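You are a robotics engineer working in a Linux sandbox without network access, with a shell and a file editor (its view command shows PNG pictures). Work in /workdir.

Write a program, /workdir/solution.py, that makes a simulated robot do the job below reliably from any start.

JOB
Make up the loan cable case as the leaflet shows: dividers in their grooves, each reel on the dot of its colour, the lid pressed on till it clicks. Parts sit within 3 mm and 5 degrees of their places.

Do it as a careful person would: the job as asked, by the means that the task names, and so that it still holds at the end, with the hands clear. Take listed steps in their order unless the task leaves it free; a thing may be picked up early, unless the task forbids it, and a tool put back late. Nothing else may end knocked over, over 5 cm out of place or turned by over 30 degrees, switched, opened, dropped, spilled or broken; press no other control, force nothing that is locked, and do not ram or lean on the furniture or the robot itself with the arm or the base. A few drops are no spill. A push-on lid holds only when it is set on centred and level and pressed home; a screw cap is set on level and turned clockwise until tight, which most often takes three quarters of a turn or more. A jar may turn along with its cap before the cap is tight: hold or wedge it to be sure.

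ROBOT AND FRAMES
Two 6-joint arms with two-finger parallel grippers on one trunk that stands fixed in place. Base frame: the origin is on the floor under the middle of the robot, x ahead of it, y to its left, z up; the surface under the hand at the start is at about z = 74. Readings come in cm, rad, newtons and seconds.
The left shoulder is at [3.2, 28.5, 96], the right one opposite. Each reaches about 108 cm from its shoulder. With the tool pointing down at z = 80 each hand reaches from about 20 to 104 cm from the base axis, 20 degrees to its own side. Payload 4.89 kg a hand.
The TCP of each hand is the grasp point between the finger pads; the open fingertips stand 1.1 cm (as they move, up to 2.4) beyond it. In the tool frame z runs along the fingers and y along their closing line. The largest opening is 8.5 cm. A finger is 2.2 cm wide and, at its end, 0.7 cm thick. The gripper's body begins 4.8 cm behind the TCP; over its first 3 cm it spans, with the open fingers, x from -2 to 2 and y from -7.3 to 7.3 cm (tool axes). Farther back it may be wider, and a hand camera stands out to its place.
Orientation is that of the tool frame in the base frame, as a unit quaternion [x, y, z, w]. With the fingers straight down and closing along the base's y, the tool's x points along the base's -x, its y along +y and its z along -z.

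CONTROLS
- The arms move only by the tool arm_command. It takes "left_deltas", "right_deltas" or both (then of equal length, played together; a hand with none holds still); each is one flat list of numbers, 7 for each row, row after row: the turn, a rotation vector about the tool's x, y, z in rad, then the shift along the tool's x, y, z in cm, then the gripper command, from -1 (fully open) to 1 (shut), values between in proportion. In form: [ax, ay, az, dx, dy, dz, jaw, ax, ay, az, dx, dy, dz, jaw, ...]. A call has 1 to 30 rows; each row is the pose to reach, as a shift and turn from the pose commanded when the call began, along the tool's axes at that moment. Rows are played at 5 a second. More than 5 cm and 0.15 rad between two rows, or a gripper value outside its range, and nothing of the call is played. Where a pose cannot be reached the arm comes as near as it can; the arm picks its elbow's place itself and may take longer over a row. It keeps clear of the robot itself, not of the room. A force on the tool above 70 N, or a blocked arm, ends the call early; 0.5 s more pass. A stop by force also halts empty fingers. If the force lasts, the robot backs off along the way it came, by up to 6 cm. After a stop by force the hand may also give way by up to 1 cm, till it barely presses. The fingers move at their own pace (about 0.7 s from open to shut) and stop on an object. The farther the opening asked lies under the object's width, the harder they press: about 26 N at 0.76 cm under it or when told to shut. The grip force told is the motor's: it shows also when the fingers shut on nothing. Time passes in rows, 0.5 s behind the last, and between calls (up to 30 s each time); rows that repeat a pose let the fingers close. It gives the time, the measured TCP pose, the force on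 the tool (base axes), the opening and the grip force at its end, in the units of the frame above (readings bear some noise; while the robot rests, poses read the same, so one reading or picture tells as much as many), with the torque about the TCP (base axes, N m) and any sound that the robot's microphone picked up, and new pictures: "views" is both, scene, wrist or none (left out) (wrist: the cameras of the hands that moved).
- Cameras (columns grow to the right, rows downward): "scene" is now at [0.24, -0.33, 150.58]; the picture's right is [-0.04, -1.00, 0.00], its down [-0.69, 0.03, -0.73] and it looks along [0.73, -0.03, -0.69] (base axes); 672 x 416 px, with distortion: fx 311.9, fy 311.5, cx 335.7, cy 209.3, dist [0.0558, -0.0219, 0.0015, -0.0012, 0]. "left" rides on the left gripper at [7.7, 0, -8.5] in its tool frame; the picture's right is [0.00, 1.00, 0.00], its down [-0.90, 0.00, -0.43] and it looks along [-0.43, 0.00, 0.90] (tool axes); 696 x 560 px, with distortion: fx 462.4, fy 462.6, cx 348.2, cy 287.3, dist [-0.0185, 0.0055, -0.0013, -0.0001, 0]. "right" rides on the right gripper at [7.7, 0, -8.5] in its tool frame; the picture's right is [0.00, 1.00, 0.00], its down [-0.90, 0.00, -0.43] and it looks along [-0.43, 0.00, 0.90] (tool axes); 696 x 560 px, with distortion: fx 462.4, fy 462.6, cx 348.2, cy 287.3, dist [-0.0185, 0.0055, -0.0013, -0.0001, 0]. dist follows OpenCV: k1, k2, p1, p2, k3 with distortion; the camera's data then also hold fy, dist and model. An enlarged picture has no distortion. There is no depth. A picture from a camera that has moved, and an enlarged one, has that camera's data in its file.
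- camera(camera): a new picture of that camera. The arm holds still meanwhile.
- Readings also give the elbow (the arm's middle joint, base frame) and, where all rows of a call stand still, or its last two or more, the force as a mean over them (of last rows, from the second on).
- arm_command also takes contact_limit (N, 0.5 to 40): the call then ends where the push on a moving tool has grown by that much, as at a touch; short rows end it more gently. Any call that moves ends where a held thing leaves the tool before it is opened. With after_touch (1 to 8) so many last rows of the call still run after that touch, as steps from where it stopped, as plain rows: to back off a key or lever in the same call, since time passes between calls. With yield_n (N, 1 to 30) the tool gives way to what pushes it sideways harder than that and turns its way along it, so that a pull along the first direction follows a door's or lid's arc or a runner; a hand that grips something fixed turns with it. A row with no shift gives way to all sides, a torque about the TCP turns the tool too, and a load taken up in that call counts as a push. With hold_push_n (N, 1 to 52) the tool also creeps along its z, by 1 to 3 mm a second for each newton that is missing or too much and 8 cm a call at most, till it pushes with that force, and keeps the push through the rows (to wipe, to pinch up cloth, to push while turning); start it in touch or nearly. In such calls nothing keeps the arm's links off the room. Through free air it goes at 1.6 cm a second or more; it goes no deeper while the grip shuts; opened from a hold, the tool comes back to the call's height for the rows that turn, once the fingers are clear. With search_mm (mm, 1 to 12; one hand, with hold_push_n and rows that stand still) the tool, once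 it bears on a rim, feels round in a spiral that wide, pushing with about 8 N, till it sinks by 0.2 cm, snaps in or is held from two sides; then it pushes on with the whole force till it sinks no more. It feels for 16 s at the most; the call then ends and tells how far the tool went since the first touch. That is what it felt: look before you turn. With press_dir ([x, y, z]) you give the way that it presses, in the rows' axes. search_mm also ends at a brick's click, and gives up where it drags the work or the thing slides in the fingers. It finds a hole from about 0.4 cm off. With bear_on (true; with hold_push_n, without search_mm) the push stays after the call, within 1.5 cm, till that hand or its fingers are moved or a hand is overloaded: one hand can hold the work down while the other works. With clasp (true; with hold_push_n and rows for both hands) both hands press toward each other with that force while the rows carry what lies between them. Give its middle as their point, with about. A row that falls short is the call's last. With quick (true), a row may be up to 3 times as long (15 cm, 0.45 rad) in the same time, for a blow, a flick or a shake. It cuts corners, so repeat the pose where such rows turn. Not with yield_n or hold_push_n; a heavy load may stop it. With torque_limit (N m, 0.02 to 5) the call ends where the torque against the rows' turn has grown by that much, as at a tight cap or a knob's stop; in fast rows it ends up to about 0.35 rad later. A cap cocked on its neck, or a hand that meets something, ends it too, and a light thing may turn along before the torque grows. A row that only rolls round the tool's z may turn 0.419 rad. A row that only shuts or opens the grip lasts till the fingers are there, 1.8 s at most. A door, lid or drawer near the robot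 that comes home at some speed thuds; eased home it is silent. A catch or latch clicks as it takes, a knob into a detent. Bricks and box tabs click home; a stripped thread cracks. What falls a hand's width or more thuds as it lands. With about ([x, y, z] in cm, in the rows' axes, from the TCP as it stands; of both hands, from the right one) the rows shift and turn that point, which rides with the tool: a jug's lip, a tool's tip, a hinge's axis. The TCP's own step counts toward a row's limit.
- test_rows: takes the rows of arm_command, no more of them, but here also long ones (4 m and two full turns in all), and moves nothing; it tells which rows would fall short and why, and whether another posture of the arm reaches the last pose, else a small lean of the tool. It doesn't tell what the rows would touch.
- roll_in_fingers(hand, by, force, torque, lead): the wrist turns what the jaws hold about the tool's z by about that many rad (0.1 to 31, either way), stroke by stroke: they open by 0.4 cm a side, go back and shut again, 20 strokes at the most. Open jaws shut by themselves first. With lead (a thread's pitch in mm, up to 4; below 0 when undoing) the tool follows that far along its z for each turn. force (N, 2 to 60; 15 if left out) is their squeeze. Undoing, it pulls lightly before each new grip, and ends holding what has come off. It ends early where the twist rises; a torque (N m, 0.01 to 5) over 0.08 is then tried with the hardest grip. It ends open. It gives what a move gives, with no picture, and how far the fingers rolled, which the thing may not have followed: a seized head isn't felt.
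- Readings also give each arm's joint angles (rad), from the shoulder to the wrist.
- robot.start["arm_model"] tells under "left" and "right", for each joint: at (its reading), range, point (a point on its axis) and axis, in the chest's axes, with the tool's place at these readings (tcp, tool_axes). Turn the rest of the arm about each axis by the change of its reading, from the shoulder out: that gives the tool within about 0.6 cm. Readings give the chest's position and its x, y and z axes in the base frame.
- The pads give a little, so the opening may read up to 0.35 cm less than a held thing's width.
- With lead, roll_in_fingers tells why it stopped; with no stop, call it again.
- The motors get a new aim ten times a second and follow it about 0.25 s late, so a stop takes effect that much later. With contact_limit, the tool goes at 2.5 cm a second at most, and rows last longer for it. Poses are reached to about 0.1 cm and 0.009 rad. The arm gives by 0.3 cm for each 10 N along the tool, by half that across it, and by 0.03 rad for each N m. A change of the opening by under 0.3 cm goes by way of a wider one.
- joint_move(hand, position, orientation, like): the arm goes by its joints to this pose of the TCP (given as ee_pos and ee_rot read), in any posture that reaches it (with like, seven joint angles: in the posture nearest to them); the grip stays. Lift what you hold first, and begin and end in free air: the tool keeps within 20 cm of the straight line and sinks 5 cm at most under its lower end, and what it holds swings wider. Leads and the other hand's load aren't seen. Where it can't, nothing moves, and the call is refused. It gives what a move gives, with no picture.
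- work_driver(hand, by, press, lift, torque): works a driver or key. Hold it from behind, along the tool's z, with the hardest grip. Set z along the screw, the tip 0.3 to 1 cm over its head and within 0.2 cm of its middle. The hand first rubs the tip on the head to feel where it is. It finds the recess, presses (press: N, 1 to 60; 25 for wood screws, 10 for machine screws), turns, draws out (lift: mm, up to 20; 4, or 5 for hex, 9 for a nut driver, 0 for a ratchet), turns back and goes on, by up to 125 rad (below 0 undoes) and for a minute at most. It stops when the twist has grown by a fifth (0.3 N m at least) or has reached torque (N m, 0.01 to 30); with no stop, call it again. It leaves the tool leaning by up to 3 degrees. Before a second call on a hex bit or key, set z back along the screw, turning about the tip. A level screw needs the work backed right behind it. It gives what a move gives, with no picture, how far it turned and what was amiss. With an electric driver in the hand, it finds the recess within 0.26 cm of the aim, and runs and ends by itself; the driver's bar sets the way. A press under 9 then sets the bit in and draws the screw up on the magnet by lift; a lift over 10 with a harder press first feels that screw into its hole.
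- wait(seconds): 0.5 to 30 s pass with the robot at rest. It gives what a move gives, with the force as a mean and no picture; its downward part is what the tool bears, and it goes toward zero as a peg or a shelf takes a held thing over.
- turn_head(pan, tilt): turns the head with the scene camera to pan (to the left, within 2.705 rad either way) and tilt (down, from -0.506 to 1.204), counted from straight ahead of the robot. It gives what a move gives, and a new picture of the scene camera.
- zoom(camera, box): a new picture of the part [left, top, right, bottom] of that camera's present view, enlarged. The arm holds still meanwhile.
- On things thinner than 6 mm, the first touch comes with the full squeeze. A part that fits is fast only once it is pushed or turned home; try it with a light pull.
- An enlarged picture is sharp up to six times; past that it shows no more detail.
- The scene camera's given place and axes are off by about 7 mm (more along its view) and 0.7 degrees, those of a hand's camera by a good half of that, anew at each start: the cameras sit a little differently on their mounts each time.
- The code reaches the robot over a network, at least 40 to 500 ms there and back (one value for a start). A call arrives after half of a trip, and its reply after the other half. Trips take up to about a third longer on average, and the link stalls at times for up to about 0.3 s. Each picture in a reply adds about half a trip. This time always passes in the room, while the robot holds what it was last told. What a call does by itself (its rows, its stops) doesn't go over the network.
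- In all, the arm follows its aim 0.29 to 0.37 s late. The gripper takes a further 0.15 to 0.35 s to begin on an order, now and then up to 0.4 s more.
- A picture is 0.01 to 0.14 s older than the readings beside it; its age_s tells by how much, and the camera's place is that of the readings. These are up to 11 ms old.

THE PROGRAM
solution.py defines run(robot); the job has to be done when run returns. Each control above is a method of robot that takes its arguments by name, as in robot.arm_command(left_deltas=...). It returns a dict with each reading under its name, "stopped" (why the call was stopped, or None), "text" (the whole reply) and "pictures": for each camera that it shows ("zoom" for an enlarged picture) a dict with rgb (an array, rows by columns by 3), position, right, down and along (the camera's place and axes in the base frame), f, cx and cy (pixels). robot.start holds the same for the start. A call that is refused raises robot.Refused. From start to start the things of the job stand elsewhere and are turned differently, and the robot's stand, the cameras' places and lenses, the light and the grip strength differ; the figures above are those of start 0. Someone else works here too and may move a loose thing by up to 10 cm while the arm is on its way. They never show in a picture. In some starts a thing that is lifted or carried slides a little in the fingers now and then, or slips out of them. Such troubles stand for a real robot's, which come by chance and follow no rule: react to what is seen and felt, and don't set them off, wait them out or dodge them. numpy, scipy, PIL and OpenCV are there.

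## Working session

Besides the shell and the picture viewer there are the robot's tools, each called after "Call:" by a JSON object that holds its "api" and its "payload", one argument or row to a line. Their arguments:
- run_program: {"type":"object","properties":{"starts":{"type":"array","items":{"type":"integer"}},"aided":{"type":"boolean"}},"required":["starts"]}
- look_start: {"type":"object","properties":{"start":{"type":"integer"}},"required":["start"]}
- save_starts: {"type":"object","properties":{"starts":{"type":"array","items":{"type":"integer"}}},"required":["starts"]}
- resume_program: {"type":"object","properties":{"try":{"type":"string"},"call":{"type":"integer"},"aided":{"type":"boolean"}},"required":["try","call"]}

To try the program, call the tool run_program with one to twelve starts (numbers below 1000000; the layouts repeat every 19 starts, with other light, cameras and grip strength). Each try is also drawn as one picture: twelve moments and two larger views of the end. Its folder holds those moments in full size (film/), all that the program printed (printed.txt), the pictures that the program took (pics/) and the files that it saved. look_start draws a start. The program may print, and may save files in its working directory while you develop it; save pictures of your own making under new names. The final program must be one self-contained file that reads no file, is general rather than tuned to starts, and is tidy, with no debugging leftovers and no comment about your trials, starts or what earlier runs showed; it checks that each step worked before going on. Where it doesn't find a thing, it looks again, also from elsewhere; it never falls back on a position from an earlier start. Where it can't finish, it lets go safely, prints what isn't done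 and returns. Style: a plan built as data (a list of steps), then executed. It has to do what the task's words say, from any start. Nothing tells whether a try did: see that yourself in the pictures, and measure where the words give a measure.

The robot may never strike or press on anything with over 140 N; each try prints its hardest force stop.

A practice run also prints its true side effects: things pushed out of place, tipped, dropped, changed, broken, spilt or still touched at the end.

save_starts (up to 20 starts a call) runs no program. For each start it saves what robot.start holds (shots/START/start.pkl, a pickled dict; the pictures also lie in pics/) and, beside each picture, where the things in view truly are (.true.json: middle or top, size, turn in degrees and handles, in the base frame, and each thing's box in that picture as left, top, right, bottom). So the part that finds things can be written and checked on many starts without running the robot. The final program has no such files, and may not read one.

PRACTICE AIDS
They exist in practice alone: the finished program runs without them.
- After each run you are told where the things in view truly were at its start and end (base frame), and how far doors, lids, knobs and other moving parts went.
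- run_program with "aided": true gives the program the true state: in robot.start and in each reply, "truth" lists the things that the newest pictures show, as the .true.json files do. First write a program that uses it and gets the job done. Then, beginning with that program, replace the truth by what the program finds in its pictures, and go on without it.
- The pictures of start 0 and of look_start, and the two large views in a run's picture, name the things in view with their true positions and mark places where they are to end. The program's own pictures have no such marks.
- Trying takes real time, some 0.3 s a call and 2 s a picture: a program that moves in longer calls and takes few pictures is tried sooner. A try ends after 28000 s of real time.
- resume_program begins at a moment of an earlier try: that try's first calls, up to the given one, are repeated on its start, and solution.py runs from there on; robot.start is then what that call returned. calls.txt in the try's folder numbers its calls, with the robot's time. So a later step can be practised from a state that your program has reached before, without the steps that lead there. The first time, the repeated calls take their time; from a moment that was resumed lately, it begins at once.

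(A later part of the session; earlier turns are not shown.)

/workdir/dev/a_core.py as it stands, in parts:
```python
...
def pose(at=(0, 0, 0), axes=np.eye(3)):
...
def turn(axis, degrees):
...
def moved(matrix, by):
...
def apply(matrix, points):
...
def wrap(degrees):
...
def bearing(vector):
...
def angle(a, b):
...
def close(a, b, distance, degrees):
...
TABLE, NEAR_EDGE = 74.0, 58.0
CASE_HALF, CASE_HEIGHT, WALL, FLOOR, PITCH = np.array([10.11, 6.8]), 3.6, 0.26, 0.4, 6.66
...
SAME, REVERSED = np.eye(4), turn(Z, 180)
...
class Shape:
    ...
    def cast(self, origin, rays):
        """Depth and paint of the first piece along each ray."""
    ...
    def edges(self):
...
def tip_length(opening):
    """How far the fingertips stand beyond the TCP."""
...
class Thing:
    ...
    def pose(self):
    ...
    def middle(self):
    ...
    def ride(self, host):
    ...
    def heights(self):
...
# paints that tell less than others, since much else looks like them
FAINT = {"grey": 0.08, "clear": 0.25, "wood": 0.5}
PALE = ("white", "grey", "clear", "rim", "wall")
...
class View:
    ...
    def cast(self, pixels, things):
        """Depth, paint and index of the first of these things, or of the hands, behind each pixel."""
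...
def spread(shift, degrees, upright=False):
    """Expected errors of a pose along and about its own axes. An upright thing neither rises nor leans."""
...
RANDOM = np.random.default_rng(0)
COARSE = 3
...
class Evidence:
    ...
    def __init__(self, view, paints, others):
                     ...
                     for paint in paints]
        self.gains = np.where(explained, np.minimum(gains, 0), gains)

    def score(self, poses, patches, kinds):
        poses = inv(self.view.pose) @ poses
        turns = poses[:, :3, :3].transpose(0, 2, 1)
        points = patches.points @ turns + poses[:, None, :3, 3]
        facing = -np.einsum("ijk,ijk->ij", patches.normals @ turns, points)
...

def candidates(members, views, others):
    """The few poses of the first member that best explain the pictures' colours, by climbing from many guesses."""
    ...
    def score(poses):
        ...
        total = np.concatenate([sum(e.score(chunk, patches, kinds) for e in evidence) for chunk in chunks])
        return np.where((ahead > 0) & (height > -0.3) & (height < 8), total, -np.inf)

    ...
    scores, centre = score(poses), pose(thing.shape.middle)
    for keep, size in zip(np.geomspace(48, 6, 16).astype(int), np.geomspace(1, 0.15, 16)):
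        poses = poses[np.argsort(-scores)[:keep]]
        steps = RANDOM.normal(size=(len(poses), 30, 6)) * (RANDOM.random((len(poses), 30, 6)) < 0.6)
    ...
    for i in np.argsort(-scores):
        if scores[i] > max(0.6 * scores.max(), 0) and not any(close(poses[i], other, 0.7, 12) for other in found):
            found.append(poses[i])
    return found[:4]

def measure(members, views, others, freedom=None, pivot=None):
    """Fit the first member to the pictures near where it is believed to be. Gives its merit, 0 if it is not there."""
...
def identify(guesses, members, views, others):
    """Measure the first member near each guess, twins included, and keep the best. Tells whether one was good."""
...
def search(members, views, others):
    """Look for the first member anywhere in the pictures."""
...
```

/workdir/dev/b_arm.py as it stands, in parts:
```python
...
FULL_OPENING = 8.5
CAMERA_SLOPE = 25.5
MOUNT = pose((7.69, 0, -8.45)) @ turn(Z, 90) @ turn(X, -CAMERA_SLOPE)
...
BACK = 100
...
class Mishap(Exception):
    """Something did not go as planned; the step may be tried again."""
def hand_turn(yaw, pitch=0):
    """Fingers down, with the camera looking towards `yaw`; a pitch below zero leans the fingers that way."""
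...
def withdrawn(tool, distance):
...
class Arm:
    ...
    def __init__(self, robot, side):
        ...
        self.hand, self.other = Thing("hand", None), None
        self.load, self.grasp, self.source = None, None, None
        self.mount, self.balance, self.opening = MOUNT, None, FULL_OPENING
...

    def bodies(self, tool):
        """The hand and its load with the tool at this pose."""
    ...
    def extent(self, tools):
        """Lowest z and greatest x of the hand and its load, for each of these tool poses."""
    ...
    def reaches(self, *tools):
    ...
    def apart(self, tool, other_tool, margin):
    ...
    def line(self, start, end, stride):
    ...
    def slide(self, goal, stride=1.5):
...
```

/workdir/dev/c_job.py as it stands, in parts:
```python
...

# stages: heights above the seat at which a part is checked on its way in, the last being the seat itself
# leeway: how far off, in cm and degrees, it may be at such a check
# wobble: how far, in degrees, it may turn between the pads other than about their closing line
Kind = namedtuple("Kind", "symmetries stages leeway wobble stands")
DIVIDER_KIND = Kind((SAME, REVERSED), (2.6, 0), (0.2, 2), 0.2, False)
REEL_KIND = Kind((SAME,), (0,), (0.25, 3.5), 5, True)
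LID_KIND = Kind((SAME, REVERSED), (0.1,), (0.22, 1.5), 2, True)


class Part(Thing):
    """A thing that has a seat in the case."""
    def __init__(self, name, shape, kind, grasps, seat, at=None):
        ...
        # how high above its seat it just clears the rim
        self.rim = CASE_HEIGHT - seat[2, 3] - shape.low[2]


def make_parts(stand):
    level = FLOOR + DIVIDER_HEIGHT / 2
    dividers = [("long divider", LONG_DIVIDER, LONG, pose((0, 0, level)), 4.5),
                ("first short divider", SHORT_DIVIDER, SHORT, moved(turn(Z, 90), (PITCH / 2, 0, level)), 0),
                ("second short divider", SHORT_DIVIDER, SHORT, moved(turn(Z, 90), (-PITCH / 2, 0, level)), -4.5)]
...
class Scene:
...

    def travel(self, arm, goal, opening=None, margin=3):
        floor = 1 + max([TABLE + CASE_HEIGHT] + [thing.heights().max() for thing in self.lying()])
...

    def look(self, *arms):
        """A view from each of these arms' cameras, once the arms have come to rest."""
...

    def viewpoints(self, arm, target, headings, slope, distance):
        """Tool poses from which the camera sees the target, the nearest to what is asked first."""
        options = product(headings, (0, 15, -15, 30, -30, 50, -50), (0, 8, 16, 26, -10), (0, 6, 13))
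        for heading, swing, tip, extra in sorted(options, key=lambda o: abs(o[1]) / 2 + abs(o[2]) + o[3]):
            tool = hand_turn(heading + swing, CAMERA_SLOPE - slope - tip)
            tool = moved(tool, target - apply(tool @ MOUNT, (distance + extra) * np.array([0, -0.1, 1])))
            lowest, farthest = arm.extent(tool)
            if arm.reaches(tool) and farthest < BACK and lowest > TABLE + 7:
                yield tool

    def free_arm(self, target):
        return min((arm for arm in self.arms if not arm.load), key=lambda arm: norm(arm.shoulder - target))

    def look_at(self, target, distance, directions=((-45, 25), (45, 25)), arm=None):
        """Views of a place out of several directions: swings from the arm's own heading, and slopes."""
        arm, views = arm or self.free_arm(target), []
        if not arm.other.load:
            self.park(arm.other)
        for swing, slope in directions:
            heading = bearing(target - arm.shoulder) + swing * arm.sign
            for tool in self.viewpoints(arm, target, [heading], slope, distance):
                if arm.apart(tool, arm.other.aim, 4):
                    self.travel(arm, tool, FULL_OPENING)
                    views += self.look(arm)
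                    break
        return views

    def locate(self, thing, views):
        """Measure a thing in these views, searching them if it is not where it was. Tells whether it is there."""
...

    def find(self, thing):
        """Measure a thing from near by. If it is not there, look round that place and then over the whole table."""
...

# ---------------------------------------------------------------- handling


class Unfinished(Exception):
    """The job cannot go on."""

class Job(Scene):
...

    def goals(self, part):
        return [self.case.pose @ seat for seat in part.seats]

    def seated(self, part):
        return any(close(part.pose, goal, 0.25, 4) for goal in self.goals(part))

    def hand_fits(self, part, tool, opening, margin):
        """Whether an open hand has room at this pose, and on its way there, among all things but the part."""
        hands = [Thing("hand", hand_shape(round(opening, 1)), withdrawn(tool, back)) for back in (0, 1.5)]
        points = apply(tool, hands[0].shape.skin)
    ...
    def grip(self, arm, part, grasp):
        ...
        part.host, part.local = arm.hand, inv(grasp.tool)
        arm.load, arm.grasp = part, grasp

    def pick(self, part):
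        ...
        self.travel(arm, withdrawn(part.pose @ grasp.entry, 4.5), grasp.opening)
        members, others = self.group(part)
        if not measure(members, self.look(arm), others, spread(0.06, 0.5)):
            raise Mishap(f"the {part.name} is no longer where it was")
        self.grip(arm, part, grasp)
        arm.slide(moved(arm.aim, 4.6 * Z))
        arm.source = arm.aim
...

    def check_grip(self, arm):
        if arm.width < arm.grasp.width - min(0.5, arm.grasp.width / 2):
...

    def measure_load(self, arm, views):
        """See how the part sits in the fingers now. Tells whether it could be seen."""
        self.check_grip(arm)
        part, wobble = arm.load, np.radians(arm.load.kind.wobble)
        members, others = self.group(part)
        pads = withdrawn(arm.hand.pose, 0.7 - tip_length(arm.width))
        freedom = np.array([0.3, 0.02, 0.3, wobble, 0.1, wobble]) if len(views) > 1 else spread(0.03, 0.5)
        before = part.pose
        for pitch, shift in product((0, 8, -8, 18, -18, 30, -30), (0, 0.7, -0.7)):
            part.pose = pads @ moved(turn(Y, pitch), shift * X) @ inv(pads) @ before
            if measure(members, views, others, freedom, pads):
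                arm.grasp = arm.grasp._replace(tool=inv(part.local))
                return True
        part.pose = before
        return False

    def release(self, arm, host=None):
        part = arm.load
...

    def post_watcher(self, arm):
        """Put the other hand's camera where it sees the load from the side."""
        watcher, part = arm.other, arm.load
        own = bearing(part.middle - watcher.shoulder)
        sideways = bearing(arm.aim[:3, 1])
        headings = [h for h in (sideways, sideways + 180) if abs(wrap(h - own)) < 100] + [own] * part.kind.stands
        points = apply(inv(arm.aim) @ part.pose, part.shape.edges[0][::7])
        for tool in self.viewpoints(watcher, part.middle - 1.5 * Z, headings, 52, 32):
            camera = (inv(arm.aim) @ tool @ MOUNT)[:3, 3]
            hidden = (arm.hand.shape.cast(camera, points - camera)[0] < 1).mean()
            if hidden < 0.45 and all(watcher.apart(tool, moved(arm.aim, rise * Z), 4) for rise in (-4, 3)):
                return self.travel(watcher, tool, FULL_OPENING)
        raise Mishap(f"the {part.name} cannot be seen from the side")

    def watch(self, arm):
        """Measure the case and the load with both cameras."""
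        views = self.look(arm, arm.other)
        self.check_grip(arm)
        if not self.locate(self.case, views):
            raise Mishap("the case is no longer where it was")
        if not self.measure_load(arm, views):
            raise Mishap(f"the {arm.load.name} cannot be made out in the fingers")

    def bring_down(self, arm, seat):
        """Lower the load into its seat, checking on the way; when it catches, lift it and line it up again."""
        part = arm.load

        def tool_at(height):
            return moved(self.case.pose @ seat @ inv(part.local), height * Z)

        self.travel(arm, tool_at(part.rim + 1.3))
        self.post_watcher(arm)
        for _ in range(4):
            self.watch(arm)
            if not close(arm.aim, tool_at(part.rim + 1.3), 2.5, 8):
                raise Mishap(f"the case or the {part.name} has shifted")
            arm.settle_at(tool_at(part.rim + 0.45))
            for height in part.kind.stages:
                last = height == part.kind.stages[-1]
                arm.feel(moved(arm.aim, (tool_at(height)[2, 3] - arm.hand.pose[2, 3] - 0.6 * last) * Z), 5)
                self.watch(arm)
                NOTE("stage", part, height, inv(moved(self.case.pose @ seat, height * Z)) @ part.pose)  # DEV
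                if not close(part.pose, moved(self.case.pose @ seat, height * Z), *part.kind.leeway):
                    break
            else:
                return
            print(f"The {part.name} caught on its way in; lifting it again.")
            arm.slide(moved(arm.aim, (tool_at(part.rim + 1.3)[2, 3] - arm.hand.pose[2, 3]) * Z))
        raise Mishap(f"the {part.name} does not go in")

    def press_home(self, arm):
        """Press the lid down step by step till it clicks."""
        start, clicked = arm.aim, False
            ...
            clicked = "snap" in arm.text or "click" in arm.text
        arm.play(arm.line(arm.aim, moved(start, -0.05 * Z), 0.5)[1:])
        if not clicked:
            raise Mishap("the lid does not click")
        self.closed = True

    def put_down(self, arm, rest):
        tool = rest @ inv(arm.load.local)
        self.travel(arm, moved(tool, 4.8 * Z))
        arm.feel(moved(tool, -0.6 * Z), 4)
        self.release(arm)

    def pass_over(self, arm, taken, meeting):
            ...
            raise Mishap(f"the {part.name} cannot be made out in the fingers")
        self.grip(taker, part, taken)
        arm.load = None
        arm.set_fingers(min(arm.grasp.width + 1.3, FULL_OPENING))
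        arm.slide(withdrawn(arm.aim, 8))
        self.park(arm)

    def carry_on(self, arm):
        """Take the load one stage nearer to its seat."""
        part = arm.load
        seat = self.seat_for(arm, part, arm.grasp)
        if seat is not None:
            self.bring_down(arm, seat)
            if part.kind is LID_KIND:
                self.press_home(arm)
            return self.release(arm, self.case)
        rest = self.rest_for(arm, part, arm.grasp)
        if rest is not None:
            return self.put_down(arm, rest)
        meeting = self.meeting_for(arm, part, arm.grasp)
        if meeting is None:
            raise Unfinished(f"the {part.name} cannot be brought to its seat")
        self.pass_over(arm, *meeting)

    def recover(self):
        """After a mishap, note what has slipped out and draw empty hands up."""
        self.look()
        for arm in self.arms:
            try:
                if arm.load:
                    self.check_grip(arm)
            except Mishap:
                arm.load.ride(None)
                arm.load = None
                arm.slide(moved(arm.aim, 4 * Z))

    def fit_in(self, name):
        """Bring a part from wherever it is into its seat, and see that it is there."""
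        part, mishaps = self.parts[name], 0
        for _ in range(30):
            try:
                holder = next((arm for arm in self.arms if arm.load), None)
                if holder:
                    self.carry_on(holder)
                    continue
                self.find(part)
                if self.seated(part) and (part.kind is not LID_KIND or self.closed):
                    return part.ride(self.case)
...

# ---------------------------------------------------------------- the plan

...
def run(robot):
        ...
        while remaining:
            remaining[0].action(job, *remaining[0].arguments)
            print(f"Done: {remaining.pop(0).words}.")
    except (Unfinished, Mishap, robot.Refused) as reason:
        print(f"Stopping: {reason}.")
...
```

View /workdir/pics/d.png

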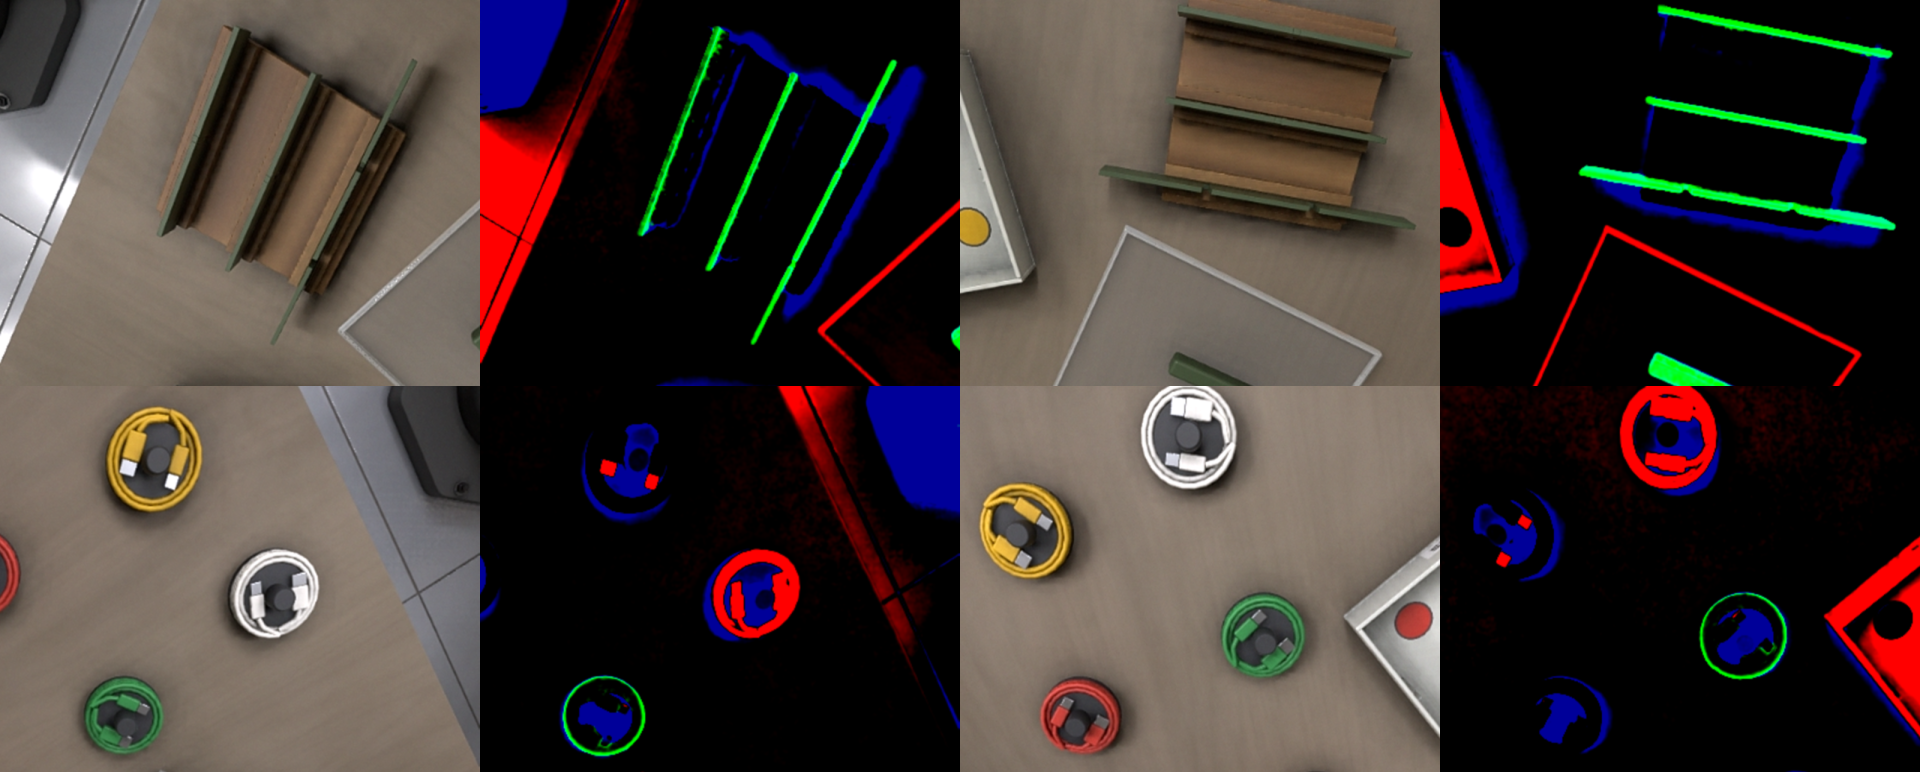

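```bash
cd /workdir/dev; cat > t_c2.py <<'EOF'
from tl import *
G=load('a_core'); globals().update(G)
for run,k in (('009_start5',5),('009_start9',3)):
    R=Run(G,run); m,views,o,r=R.get(k)
    t=[t for t in R.recs[k+8]['truth'] if t['name']=='white cable reel'][0]; print(t['centre'])
    for i in range(4):
        t0=time.time(); c=candidates(m,views,o); print('%.1f'%(time.time()-t0),[(apply(p,m[0].shape.middle).round(0),round(angle(p[:3,2],Z))) for p in c])
EOF
python t_c2.py
```

```text
[68.7, -19.6, 75.4]
1.1 [(array([111.,  30.,  80.]), 123), (array([110.,  31.,  82.]), 120), (array([112.,  30.,  79.]), 126), (array([114.,  31.,  78.]), 120)]
1.0 [(array([109.,  30.,  82.]), 127), (array([111.,  30.,  80.]), 128), (array([111.,  30.,  80.]), 123), (array([113.,  30.,  79.]), 124)]
1.0 [(array([111.,  30.,  78.]), 126), (array([113.,  30.,  78.]), 123), (array([115.,  30.,  78.]), 121), (array([ 69., -20.,  76.]), 6)]
1.0 [(array([113.,  30.,  80.]), 109), (array([113.,  30.,  78.]), 128), (array([ 69., -20.,  76.]), 11), (array([ 69., -20.,  76.]), 5)]
[69.4, -18.5, 75.4]
1.2 [(array([110.,  33.,  81.]), 134), (array([108.,  32.,  82.]), 133), (array([107.,  31.,  81.]), 126), (array([106.,  32.,  81.]), 129)]
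1.0 [(array([107.,  34.,  82.]), 136), (array([108.,  33.,  82.]), 128), (array([107.,  31.,  81.]), 117), (array([106.,  33.,  81.]), 130)]
1.0 [(array([107.,  32.,  82.]), 138), (array([107.,  32.,  82.]), 127), (array([111.,  32.,  81.]), 129), (array([108.,  31.,  80.]), 128)]
1.0 [(array([108.,  34.,  82.]), 131), (array([110.,  33.,  81.]), 130), (array([108.,  33.,  82.]), 131), (array([108.,  32.,  82.]), 134)]
```

```bash
cd /workdir/dev; python - <<'EOF'
from ed import *
sub(A,'''        self.gains = np.where(explained, np.minimum(gains, 0), gains)
''','''        self.gains = np.where(explained, np.minimum(gains, 0), gains)
        span = int(8 * view.focal[0] / (view.pose[2, 3] - TABLE) / COARSE)
        for gain in (gain for gain, paint in zip(self.gains, paints) if paint in ("white", "clear")):
            # Coils and frames are narrow; a broad pale area is paper or floor.
            gain[(cv2.blur(np.maximum(gain, 0), (span, span)) > 0.5) & (gain > 0)] = 0
''')
sub(A,'''def candidates(''','''def fittest(poses, scores, count):
    """The best of these poses, no more than half of them from any one place."""
    chosen = []
    for i in np.argsort(-scores)[:800]:
        if len(chosen) < count and 2 * (norm(poses[chosen, :2, 3] - poses[i, :2, 3], axis=1) < 6).sum() < count:
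            chosen.append(i)
    return poses[chosen]


def candidates(''')
sub(A,'''np.geomspace(48, 6, 16).astype(int), np.geomspace(1, 0.15, 16)):
        poses = poses[np.argsort(-scores)[:keep]]''','''np.geomspace(72, 8, 16).astype(int), np.geomspace(1, 0.15, 16)):
        poses = fittest(poses, scores, keep)''')
sub(A,'''max(0.6 * scores.max(), 0) and not any(close(poses[i], other, 0.7, 12) for other in found):
            found.append(poses[i])
    return found[:4]''','''max(0.5 * scores.max(), 0) and not any(close(poses[i], other, 0.7, 12) for other in found):
            found.append(poses[i])
    return found''')
EOF
python t_c2.py
```

```text
[68.7, -19.6, 75.4]
1.3 [(array([58., 23., 80.]), 149), (array([109.,  31.,  81.]), 127), (array([109.,  30.,  82.]), 138), (array([111.,  30.,  80.]), 130), (array([58., 21., 79.]), 141), (array([ 69., -20.,  76.]), 5), (array([119.,  31.,  76.]), 127)]
1.2 [(array([ 58., -26.,  81.]), 116), (array([111.,  30.,  81.]), 120), (array([110.,  31.,  80.]), 126), (array([111.,  30.,  80.]), 133), (array([112.,  30.,  79.]), 134), (array([117.,  32.,  77.]), 137), (array([118.,  32.,  77.]), 132), (array([ 69., -20.,  76.]), 6)]
1.2 [(array([111.,  30.,  80.]), 124), (array([110.,  31.,  80.]), 126), (array([113.,  30.,  78.]), 131), (array([115.,  30.,  78.]), 116), (array([117.,  31.,  77.]), 129), (array([ 69., -20.,  76.]), 8)]
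1.2 [(array([59., 24., 80.]), 121), (array([ 59., -25.,  80.]), 158), (array([109.,  30.,  82.]), 125), (array([111.,  30.,  80.]), 127), (array([117.,  30.,  77.]), 125), (array([ 69., -20.,  75.]), 6)]
[69.4, -18.5, 75.4]
1.3 [(array([59., 22., 81.]), 140), (array([58., 23., 80.]), 121), (array([105.,  33.,  82.]), 133), (array([106.,  31.,  82.]), 125), (array([106.,  32.,  82.]), 129), (array([111.,  32.,  80.]), 131), (array([113.,  32.,  78.]), 128)]
1.2 [(array([108.,  33.,  82.]), 131), (array([106.,  31.,  82.]), 125), (array([108.,  33.,  82.]), 125), (array([109.,  33.,  81.]), 130), (array([58., 22., 79.]), 150), (array([113.,  33.,  78.]), 132), (array([114.,  32.,  78.]), 136), (array([116.,  31.,  76.]), 130)]
1.2 [(array([107.,  34.,  82.]), 134), (array([105.,  32.,  82.]), 133), (array([106.,  32.,  82.]), 134), (array([106.,  33.,  81.]), 133), (array([112.,  33.,  79.]), 133), (array([113.,  33.,  78.]), 133), (array([113.,  32.,  76.]), 125), (array([114.,  34.,  76.]), 128)]
1.2 [(array([108.,  34.,  82.]), 134), (array([106.,  32.,  82.]), 128), (array([107.,  33.,  82.]), 129), (array([105.,  32.,  82.]), 138), (array([112.,  33.,  79.]), 126), (array([114.,  32.,  78.]), 133), (array([ 70., -18.,  76.]), 5)]
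```

```bash
cd /workdir/dev; python - <<'EOF'
from ed import *
sub(A,'FAINT = {"grey": 0.08,','FAINT = {"grey": 0.08, "dark": 0.3,')
sub(A,'if paint in ("white", "clear")):\n            # Coils and frames are narrow; a broad pale area is paper or floor.','if paint in ("white", "clear", "dark")):\n            # A broad pale or dark area is paper or floor, not a part.')
sub(A,'(height < 8), total, -np.inf)','(height < 8), total * (1 - 0.04 * height), -np.inf)')
EOF
python t_c2.py
```

```text
[68.7, -19.6, 75.4]
1.3 [(array([ 69., -20.,  75.]), 13), (array([ 68., -20.,  75.]), 17), (array([ 68., -20.,  76.]), 15), (array([109.,  -2.,  76.]), 120), (array([108.,  -2.,  77.]), 123), (array([110.,  -1.,  77.]), 39), (array([110.,  -1.,  76.]), 29), (array([113.,  -6.,  74.]), 15)]
1.2 [(array([ 69., -20.,  76.]), 5), (array([ 68., -20.,  75.]), 21), (array([109.,  -2.,  76.]), 121), (array([108.,  -2.,  77.]), 126), (array([110.,  -1.,  76.]), 29), (array([111.,  -3.,  75.]), 24)]
1.2 [(array([ 69., -20.,  76.]), 10), (array([109.,  -2.,  76.]), 122), (array([109.,  -2.,  77.]), 122), (array([110.,  -1.,  77.]), 38), (array([109.,  -1.,  77.]), 27), (array([114.,  -7.,  74.]), 12), (array([114.,  -7.,  74.]), 18)]
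1.2 [(array([ 69., -20.,  76.]), 5), (array([ 69., -20.,  76.]), 7), (array([ 69., -20.,  76.]), 7), (array([108.,  -2.,  77.]), 124), (array([109.,  -1.,  77.]), 28), (array([109.,  -1.,  78.]), 23), (array([112.,  -2.,  75.]), 21)]
[69.4, -18.5, 75.4]
1.3 [(array([ 69., -19.,  76.]), 11), (array([ 69., -18.,  76.]), 9), (array([105.,  -3.,  75.]), 126), (array([104.,  -3.,  76.]), 124), (array([104.,  -3.,  75.]), 129), (array([107.,  -0.,  75.]), 29), (array([102.,   4.,  77.]), 124), (array([108.,  26.,  74.]), 17)]
1.2 [(array([ 69., -18.,  76.]), 8), (array([106.,  -4.,  74.]), 43), (array([107.,  -1.,  74.]), 30), (array([106.,  -3.,  75.]), 44), (array([104.,   4.,  77.]), 54), (array([105.,  26.,  77.]), 19), (array([106.,  26.,  76.]), 18)]
1.1 [(array([107.,  -0.,  74.]), 28), (array([103.,  -1.,  76.]), 128), (array([107.,  -0.,  74.]), 23), (array([107.,  -1.,  74.]), 27), (array([ 70., -18.,  76.]), 7), (array([106.,  26.,  76.]), 17), (array([108.,  26.,  74.]), 16), (array([106.,  26.,  75.]), 13)]
1.1 [(array([ 70., -18.,  76.]), 1), (array([ 70., -19.,  76.]), 9), (array([105.,  -4.,  74.]), 121), (array([ 69., -19.,  76.]), 6), (array([106.,  -4.,  74.]), 48), (array([106.,   0.,  75.]), 33), (array([107.,  -0.,  74.]), 22)]
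```

```bash
cd /workdir/dev; python - <<'EOF'
from ed import *
between(C,'# stages: heights','class Part(','''# stages: heights above the seat at which a part is checked on its way in
# leeway: how far off it may be at such a check: sideways and in height (cm), tilted and turned (degrees)
Kind = namedtuple("Kind", "symmetries stages leeway stands")
DIVIDER_KIND = Kind((SAME, REVERSED), (2.6, 0), (0.25, 0.45, 2, 2), False)
REEL_KIND = Kind((SAME,), (0,), (0.25, 0.45, 9, 4), True)
LID_KIND = Kind((SAME, REVERSED), (0.1,), (0.25, 0.45, 2, 2), True)
SEATED = (0.25, 0.4, 8, 4.5)


''')
sub(C,'''        self.rim = CASE_HEIGHT - seat[2, 3] - shape.low[2]
''','''        self.rim = CASE_HEIGHT - seat[2, 3] - shape.low[2]

    def within(self, leeway, goal):
        error = inv(goal) @ self.pose
        offsets = norm(error[:2, 3]), abs(error[2, 3]), angle(error[:3, 2], Z), abs(bearing(error[:, 0]))
        return all(np.less(offsets, leeway))
''')
between(C,'    def travel(','    def look(','''    def way(self, arm, goal, margin=3):
        floor = 1 + max([TABLE + CASE_HEIGHT] + [thing.heights().max() for thing in self.lying()])
        return arm.route(goal, floor, margin)

    def travel(self, arm, goal, opening=None, margin=3):
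        path = self.way(arm, goal, margin)
        if path is None and goal is not arm.home and not arm.other.load:
            self.park(arm.other)
            path = self.way(arm, goal, margin)
        if path is None:
            raise Mishap(f"the {arm.side} arm finds no way")
        arm.opening = arm.opening if opening is None else opening
        arm.play(path)

    def park(self, arm):
        if not close(arm.aim, arm.home, 1, 3):
            self.travel(arm, arm.home, FULL_OPENING, margin=0)

''')
between(C,'    def viewpoints(','    def free_arm(','''    def viewpoints(self, arm, target, headings, slope, distance):
        """Tool poses for seeing the target, the nearest to what is asked first. No two calls give quite the same."""
        headings, slope = np.add(headings, RANDOM.uniform(-6, 6)), slope + RANDOM.uniform(-2, 2)
        options = product(headings, (0, 15, -15, 30, -30, 50, -50), (0, 8, 16, 26, -10), (0, 6, 13))
        for heading, swing, tip, extra in sorted(options, key=lambda o: abs(o[1]) / 2 + abs(o[2]) + o[3]):
            tool = hand_turn(heading + swing, CAMERA_SLOPE - slope - tip)
            tool = moved(tool, target - apply(tool @ MOUNT, (distance + extra) * np.array([0, -0.1, 1])))
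            lowest, farthest = arm.extent(tool)
            if arm.reaches(tool) and farthest < BACK and lowest > TABLE + 7 and arm.apart(tool, arm.other.aim, 4):
                yield tool

    def take_viewpoint(self, arm, tools):
        """Go to the first of these poses that there is a way to. Tells whether there was one."""
        tool = next((tool for tool in islice(tools, 20) if self.way(arm, tool) is not None), None)
        if tool is not None:
            self.travel(arm, tool, FULL_OPENING)
        return tool is not None

''')
sub(C,'''            for tool in self.viewpoints(arm, target, [heading], slope, distance):
                if arm.apart(tool, arm.other.aim, 4):
                    self.travel(arm, tool, FULL_OPENING)
                    views += self.look(arm)
                    break
''','''            if self.take_viewpoint(arm, self.viewpoints(arm, target, [heading], slope, distance)):
                views += self.look(arm)
''')
between(C,'    def locate(','    def find(','''    def track(self, thing, views, freedom=None):
        """Measure a thing where it is believed to be. Tells whether it is there."""
        members, others = self.group(thing)
        return bool(views) and thing.known and measure(members, views, others, freedom) > 0

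    def locate(self, thing, views):
        """Measure a thing in these views, searching them if it is not where it was. Tells whether it is there."""
        members, others = self.group(thing)
        if not views or thing.host or thing.upright:
            if not views or self.track(thing, views):
                return bool(views)
            if thing.host:
                thing.ride(None)
        elif thing.known and identify([thing.pose], members, views, others):
            return self.level(thing, views)
        return search(members, views, others) and self.level(thing, views)

    def level(self, thing, views):
        """What seems to stand on the table does so exactly."""
        if angle(thing.pose[:3, 2], Z) < 8 and abs(thing.pose[2, 3] - TABLE) < 0.4:
            before = thing.pose
            thing.pose = moved(turn(Z, bearing(before[:, 0])), (*thing.middle[:2], TABLE))
            if not self.track(thing, views, spread(0.3, 3, upright=True)):
                thing.pose = before
        return True

''')
between(C,'    def goals(','    def hand_fits(','''    def seated(self, part):
        if part.kind is LID_KIND:
            return self.closed
        return any(part.within(SEATED, self.case.pose @ seat) for seat in part.seats)

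''')
sub(C,'''        members, others = self.group(part)
        if not measure(members, self.look(arm), others, spread(0.06, 0.5)):
''','''        if not self.track(part, self.look(arm), spread(0.05, 0.3)):
''')
sub(C,'''        arm.load, arm.grasp = part, grasp
''','''        arm.load, arm.grasp, arm.setbacks = part, grasp, 0
''')
sub(B,'self.load, self.grasp, self.source = None, None, None','self.load, self.grasp, self.source, self.setbacks = None, None, None, 0')
sub(B,'''    def bodies(self, tool):''','''    def holds(self):
        return self.width > self.grasp.width - min(0.5, self.grasp.width / 2)

    def bodies(self, tool):''')
between(C,'    def check_grip(','    def release(','''    def measure_load(self, arm, views):
        """See how the part sits in the fingers now: it may have slid or swung. Tells whether it could be seen."""
        part, before = arm.load, arm.load.pose
        if not arm.holds():
            raise Mishap(f"the {part.name} slipped out")
        members, others = self.group(part)
        pads = withdrawn(arm.hand.pose, 0.7 - tip_length(arm.width))
        freedom = np.array([0.3, 0.02, 0.3, 0.004, 0.1, 0.004]) if len(views) > 1 else spread(0.03, 0.2)
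        for pitch, shift in product((0, 8, -8, 18, -18, 30, -30), (0, 0.7, -0.7)):
            part.pose = pads @ moved(turn(Y, pitch), shift * X) @ inv(pads) @ before
            if measure(members, views, others, freedom, pads):
                arm.grasp = arm.grasp._replace(tool=inv(part.local))
                return True
        part.pose = before
        return False

''')
between(C,'    def post_watcher(','    def watch(','''    def post_watcher(self, arm):
        """Put the other hand's camera where it sees the load from the side."""
        watcher, part = arm.other, arm.load
        own = bearing(part.middle - watcher.shoulder)
        sideways = bearing(arm.aim[:3, 1])
        headings = [h for h in (sideways, sideways + 180) if abs(wrap(h - own)) < 100] + [own] * part.kind.stands
        points = apply(part.local, part.shape.edges[0][::7])

        def suits(tool):
            camera = (inv(arm.aim) @ tool @ MOUNT)[:3, 3]
            return ((arm.hand.shape.cast(camera, points - camera)[0] < 1).mean() < 0.45
                    and watcher.apart(tool, moved(arm.aim, -5 * Z), 4))

        tools = self.viewpoints(watcher, part.middle - 1.5 * Z, headings, 52, 32)
        if not self.take_viewpoint(watcher, filter(suits, tools)):
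            raise Mishap(f"the {part.name} cannot be seen from the side")

''')
between(C,'    def watch(','    def press_home(','''    def watch(self, arm):
        """Measure the case and the load with both cameras."""
        views = self.look(arm, arm.other)
        if not self.measure_load(arm, views):
            raise Mishap(f"the {arm.load.name} cannot be made out in the fingers")
        if not self.track(self.case, views):
            raise Mishap("the case is no longer where it was")

    def bring_down(self, arm, seat):
        """Lower the load into its seat, checking on the way; when it catches, lift it and line it up again."""
        part = arm.load

        def tool_at(height):
            return moved(self.case.pose @ seat @ inv(part.local), height * Z)

        def level_with(height):
            return moved(arm.aim, (tool_at(height)[2, 3] - arm.hand.pose[2, 3]) * Z)

        def gets_to(height):
            arm.feel(level_with(height - 0.5 * (height == part.kind.stages[-1])), 5)
            self.watch(arm)
            NOTE("stage", part, height, inv(moved(self.case.pose @ seat, height * Z)) @ part.pose)  # DEV
            return part.within(part.kind.leeway, moved(self.case.pose @ seat, height * Z))

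        self.travel(arm, tool_at(part.rim + 1.3))
        self.post_watcher(arm)
        for _ in range(3):
            self.watch(arm)
            if not close(arm.aim, tool_at(part.rim + 1.3), 2.5, 8):
                raise Mishap(f"the {part.name} has shifted in the fingers")
            arm.settle_at(tool_at(part.rim + 0.45))
            if all(map(gets_to, part.kind.stages)):
                return arm.slide(level_with(part.kind.stages[-1]))
            print(f"The {part.name} caught on its way in; lifting it again.")
            arm.slide(level_with(part.rim + 1.3))
        raise Mishap(f"the {part.name} does not go in")

''')
sub(C,'''        arm.play(arm.line(arm.aim, moved(start, -0.05 * Z), 0.5)[1:])
        if not clicked:
            raise Mishap("the lid does not click")
        self.closed = True
''','''        self.closed = clicked
        arm.slide(moved(start, -0.05 * Z), 0.5)
        if not clicked:
            raise Mishap("the lid does not click")
''')
sub(C,'''    def put_down(self, arm, rest):
        tool = rest @ inv(arm.load.local)
        self.travel(arm, moved(tool, 4.8 * Z))
        arm.feel(moved(tool, -0.6 * Z), 4)
        self.release(arm)
''','''    def put_down(self, arm, above):
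        """Set the load down under a tool pose that is `LIFT` above its resting place."""
        self.travel(arm, above)
        arm.feel(moved(above, -(LIFT + 0.6) * Z), 4)
        self.release(arm)
''')
sub(C,'arm.slide(moved(arm.aim, 4.6 * Z))','arm.slide(moved(arm.aim, LIFT * Z))')
sub(C,'''# ---------------------------------------------------------------- handling

''','''# ---------------------------------------------------------------- handling

LIFT = 4.6

''')
sub(C,'''        self.grip(taker, part, taken)
        arm.load = None
''','''        self.grip(taker, part, taken)
        lowest = np.r_[part.middle[:2], part.heights().min() - LIFT]
        arm.load, taker.source = None, moved(taker.aim, next(self.free_spots(taker, part), lowest) - lowest)
''')
between(C,'    def carry_on(','# ---------------------------------------------------------------- the plan','''    def carry_on(self, arm):
        """Take the load one stage nearer to its seat. Tells whether it has been seen to be in it."""
        part = arm.load
        seat = self.seat_for(arm, part, arm.grasp)
        if seat is not None:
            self.bring_down(arm, seat)
            if part.kind is LID_KIND:
                self.press_home(arm)
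            self.release(arm, self.case)
            return self.closed or self.confirm([part], self.look(arm, arm.other)) == []
        if (rest := self.rest_for(arm, part, arm.grasp)) is not None:
            self.put_down(arm, moved(rest @ inv(part.local), LIFT * Z))
        elif meeting := self.meeting_for(arm, part, arm.grasp):
            self.pass_over(arm, *meeting)
        else:
            raise Mishap(f"the {part.name} cannot be brought to its seat as it is held")
        return False

    def confirm(self, parts, views):
        """Those of the parts that these views do not show in their seats."""
        if not self.track(self.case, views):
            return parts
        return [part for part in parts if not (part.host is self.case and self.track(part, views, spread(0.2, 2))
                                               and self.seated(part))]

    def fit_in(self, name):
        """Bring a part from wherever it is into its seat, and see that it is there."""
        part = self.parts[name]
        for _ in range(10):
            holder = next((arm for arm in self.arms if arm.load), None)
            if holder:
                load = holder.load
                if self.carry_on(holder) and load is part:
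                    return
                continue
            if not (self.closed and part.kind is LID_KIND):
                self.find(part)
            if self.seated(part):
                return part.ride(self.case)
            self.pick(part)
        raise Mishap(f"the {name} does not stay in its seat")

    def check_contents(self):
        """Look into the case before it is closed, and put right whatever has left its seat."""
        contents = [part for part in self.parts.values() if part.kind is not LID_KIND]
        for part in self.confirm(contents, self.look_at(self.case.middle, 27)):
            self.fit_in(part.name)

    def recover(self):
        """After a mishap, note what has slipped out, take a load back to where it came from and look for the case."""
        self.look()
        for arm in (arm for arm in self.arms if arm.load):
            arm.setbacks += 1
            if self.closed or not arm.holds():
                self.release(arm)
                continue
            arm.slide(moved(arm.aim, max(arm.source[2, 3] - arm.aim[2, 3], 0) * Z))
            if arm.setbacks > 2:
                self.put_down(arm, arm.source)
            else:
                self.travel(arm, arm.source)
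            self.find(self.case)

    def perform(self, step):
        for attempt in range(12):
            try:
                if attempt:
                    self.recover()
                return step.action(self, *step.arguments)
            except (Mishap, self.robot.Refused) as mishap:
                print(f"Trying again: {mishap}.")
        raise Unfinished(f"too many mishaps while trying to {step.words}")

    def stand_clear(self):
        """Set down whatever is still held and take both hands away."""
        for arm in sorted(self.arms, key=lambda arm: not arm.load) * 2:
            try:
                if arm.load:
                    self.put_down(arm, arm.source)
                self.park(arm)
            except (Mishap, self.robot.Refused) as mishap:
                print(f"While standing clear: {mishap}.")


''')
sub(C,'''            remaining[0].action(job, *remaining[0].arguments)
''','''            job.perform(remaining[0])
''')
sub(C,'except (Unfinished, Mishap, robot.Refused) as reason:','except Unfinished as reason:')
EOF
./build.sh dev
```

```text
1570 ../solution.py
```

Call:
{"api": "run_program", "payload": {
  "starts": [5,9],
  "aided": true
}}

```text
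start 5: the program ran to its end; ended at 969 s after 501 calls; force stops 0; side effects: none; picture: runs/010_start5/film.png
truly, at the start (base frame, cm): loan cable case middle [83.9, -0.5, 75.8], turned -64.0 degrees; yellow cable reel middle [70.9, -31.2, 75.4], turned -142.0 degrees; green cable reel middle [81.8, -18.3, 75.4], turned -61.0 degrees; white cable reel middle [68.7, -19.6, 75.4], turned 66.0 degrees; blue cable reel middle [95.5, -33.2, 75.4], turned 127.0 degrees; orange cable reel middle [96.5, -17.6, 75.4], turned -93.0 degrees; red cable reel middle [83.9, -32.6, 75.4], turned -47.0 degrees; long divider middle [76.5, 24.7, 76.5], turned -84.0 degrees; short divider middle [67.5, 23.8, 76.5], turned -84.0 degrees; short divider middle [72.0, 24.2, 76.5], turned -84.0 degrees; clear case lid middle [90.1, 25.9, 75.3], turned -101.0 degrees; divider stand middle [72.0, 24.2, 75.0], turned -84.0 degrees
truly, at the end (base frame, cm): loan cable case middle [83.9, -0.6, 75.8], turned -63.0 degrees; yellow cable reel middle [70.9, -31.2, 75.4], turned -142.0 degrees; green cable reel middle [81.8, -18.3, 75.4], turned -61.0 degrees; white cable reel middle [74.7, -21.1, 75.4], turned 61.0 degrees; blue cable reel middle [95.5, -33.2, 75.4], turned 127.0 degrees; orange cable reel middle [96.5, -17.6, 75.4], turned -93.0 degrees; red cable reel middle [83.9, -32.6, 75.4], turned -47.0 degrees; long divider middle [83.9, -0.6, 75.7], turned -63.0 degrees; short divider middle [82.4, 2.4, 75.7], turned 27.0 degrees; short divider middle [85.4, -3.6, 75.7], turned -153.0 degrees; clear case lid middle [90.1, 25.9, 75.3], turned -101.0 degrees; divider stand middle [72.0, 24.2, 75.0], turned -84.0 degrees
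238 Trying again: the second short divider slipped out.
292 The second short divider caught on its way in; lifting it again.
363 Trying again: the white reel cannot be made out in the fingers.
409 Trying again: the white reel cannot be made out in the fingers.
455 Trying again: the white reel cannot be made out in the fingers.
535 Trying again: the white reel cannot be made out in the fingers.
579 Trying again: the white reel cannot be made out in the fingers.
626 Trying again: the white reel cannot be made out in the fingers.
672 Trying again: the white reel is no longer where it was.
734 Trying again: the white reel cannot be made out in the fingers.
781 Trying again: the white reel cannot be made out in the fingers.
825 Trying again: the white reel cannot be made out in the fingers.
901 Trying again: the white reel cannot be made out in the fingers.
948 Trying again: the white reel cannot be made out in the fingers.
948 Stopping: too many mishaps while trying to put the white reel on its dot.
969 Not done: put the white reel on its dot.
969 Not done: put the green reel on its dot.
969 Not done: put the yellow reel on its dot.
969 Not done: put the red reel on its dot.
969 Not done: put the orange reel on its dot.
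969 Not done: put the blue reel on its dot.
969 Not done: check the contents.
969 Not done: press the lid on till it clicks.
END t=969 calls=501 pics=143 cpu=39

start 9: the program ran to its end; ended at 1001 s after 529 calls; force stops 0; side effects: none; picture: runs/010_start9/film.png
truly, at the start (base frame, cm): loan cable case middle [77.0, -0.5, 75.8], turned -89.0 degrees; yellow cable reel middle [68.4, -33.1, 75.4], turned -158.0 degrees; green cable reel middle [81.3, -21.2, 75.4], turned -26.0 degrees; white cable reel middle [69.4, -18.5, 75.4], turned 71.0 degrees; blue cable reel middle [98.1, -31.9, 75.4], turned 129.0 degrees; orange cable reel middle [92.9, -16.8, 75.4], turned -136.0 degrees; red cable reel middle [82.7, -32.3, 75.4], turned -63.0 degrees; long divider middle [78.5, 23.4, 76.5], turned -114.0 degrees; short divider middle [70.2, 27.1, 76.5], turned -114.0 degrees; short divider middle [74.4, 25.2, 76.5], turned -114.0 degrees; clear case lid middle [93.1, 22.3, 75.3], turned -95.0 degrees; divider stand middle [74.4, 25.2, 75.0], turned -114.0 degrees
truly, at the end (base frame, cm): loan cable case middle [77.1, -0.4, 75.8], turned -88.0 degrees; yellow cable reel middle [68.4, -33.1, 75.4], turned -158.0 degrees; green cable reel middle [81.3, -21.2, 75.4], turned -26.0 degrees; white cable reel middle [66.4, -25.3, 75.4], turned 68.0 degrees; blue cable reel middle [98.1, -31.9, 75.4], turned 129.0 degrees; orange cable reel middle [92.9, -16.8, 75.4], turned -136.0 degrees; red cable reel middle [82.7, -32.3, 75.4], turned -63.0 degrees; long divider middle [77.1, -0.4, 75.7], turned 92.0 degrees; short divider middle [76.9, 2.9, 75.7], turned -178.0 degrees; short divider middle [77.1, -3.7, 75.7], turned -178.0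 degrees; clear case lid middle [93.1, 22.3, 75.3], turned -95.0 degrees; divider stand middle [74.8, 25.1, 75.0], turned -110.0 degrees
231 Trying again: the fingers missed the second short divider.
259 Trying again: the fingers missed the second short divider.
335 Trying again: the white reel is no longer where it was.
397 Trying again: the white reel cannot be made out in the fingers.
446 Trying again: the white reel cannot be made out in the fingers.
495 Trying again: the white reel cannot be made out in the fingers.
578 Trying again: the white reel cannot be made out in the fingers.
627 Trying again: the white reel cannot be made out in the fingers.
670 Trying again: the white reel cannot be made out in the fingers.
751 Trying again: the white reel cannot be made out in the fingers.
800 Trying again: the white reel cannot be made out in the fingers.
848 Trying again: the white reel cannot be made out in the fingers.
930 Trying again: the white reel cannot be made out in the fingers.
979 Trying again: the white reel cannot be made out in the fingers.
979 Stopping: too many mishaps while trying to put the white reel on its dot.
1001 Not done: put the white reel on its dot.
1001 Not done: put the green reel on its dot.
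1001 Not done: put the yellow reel on its dot.
1001 Not done: put the red reel on its dot.
1001 Not done: put the orange reel on its dot.
1001 Not done: put the blue reel on its dot.
1001 Not done: check the contents.
1001 Not done: press the lid on till it clicks.
END t=1001 calls=529 pics=141 cpu=39
```

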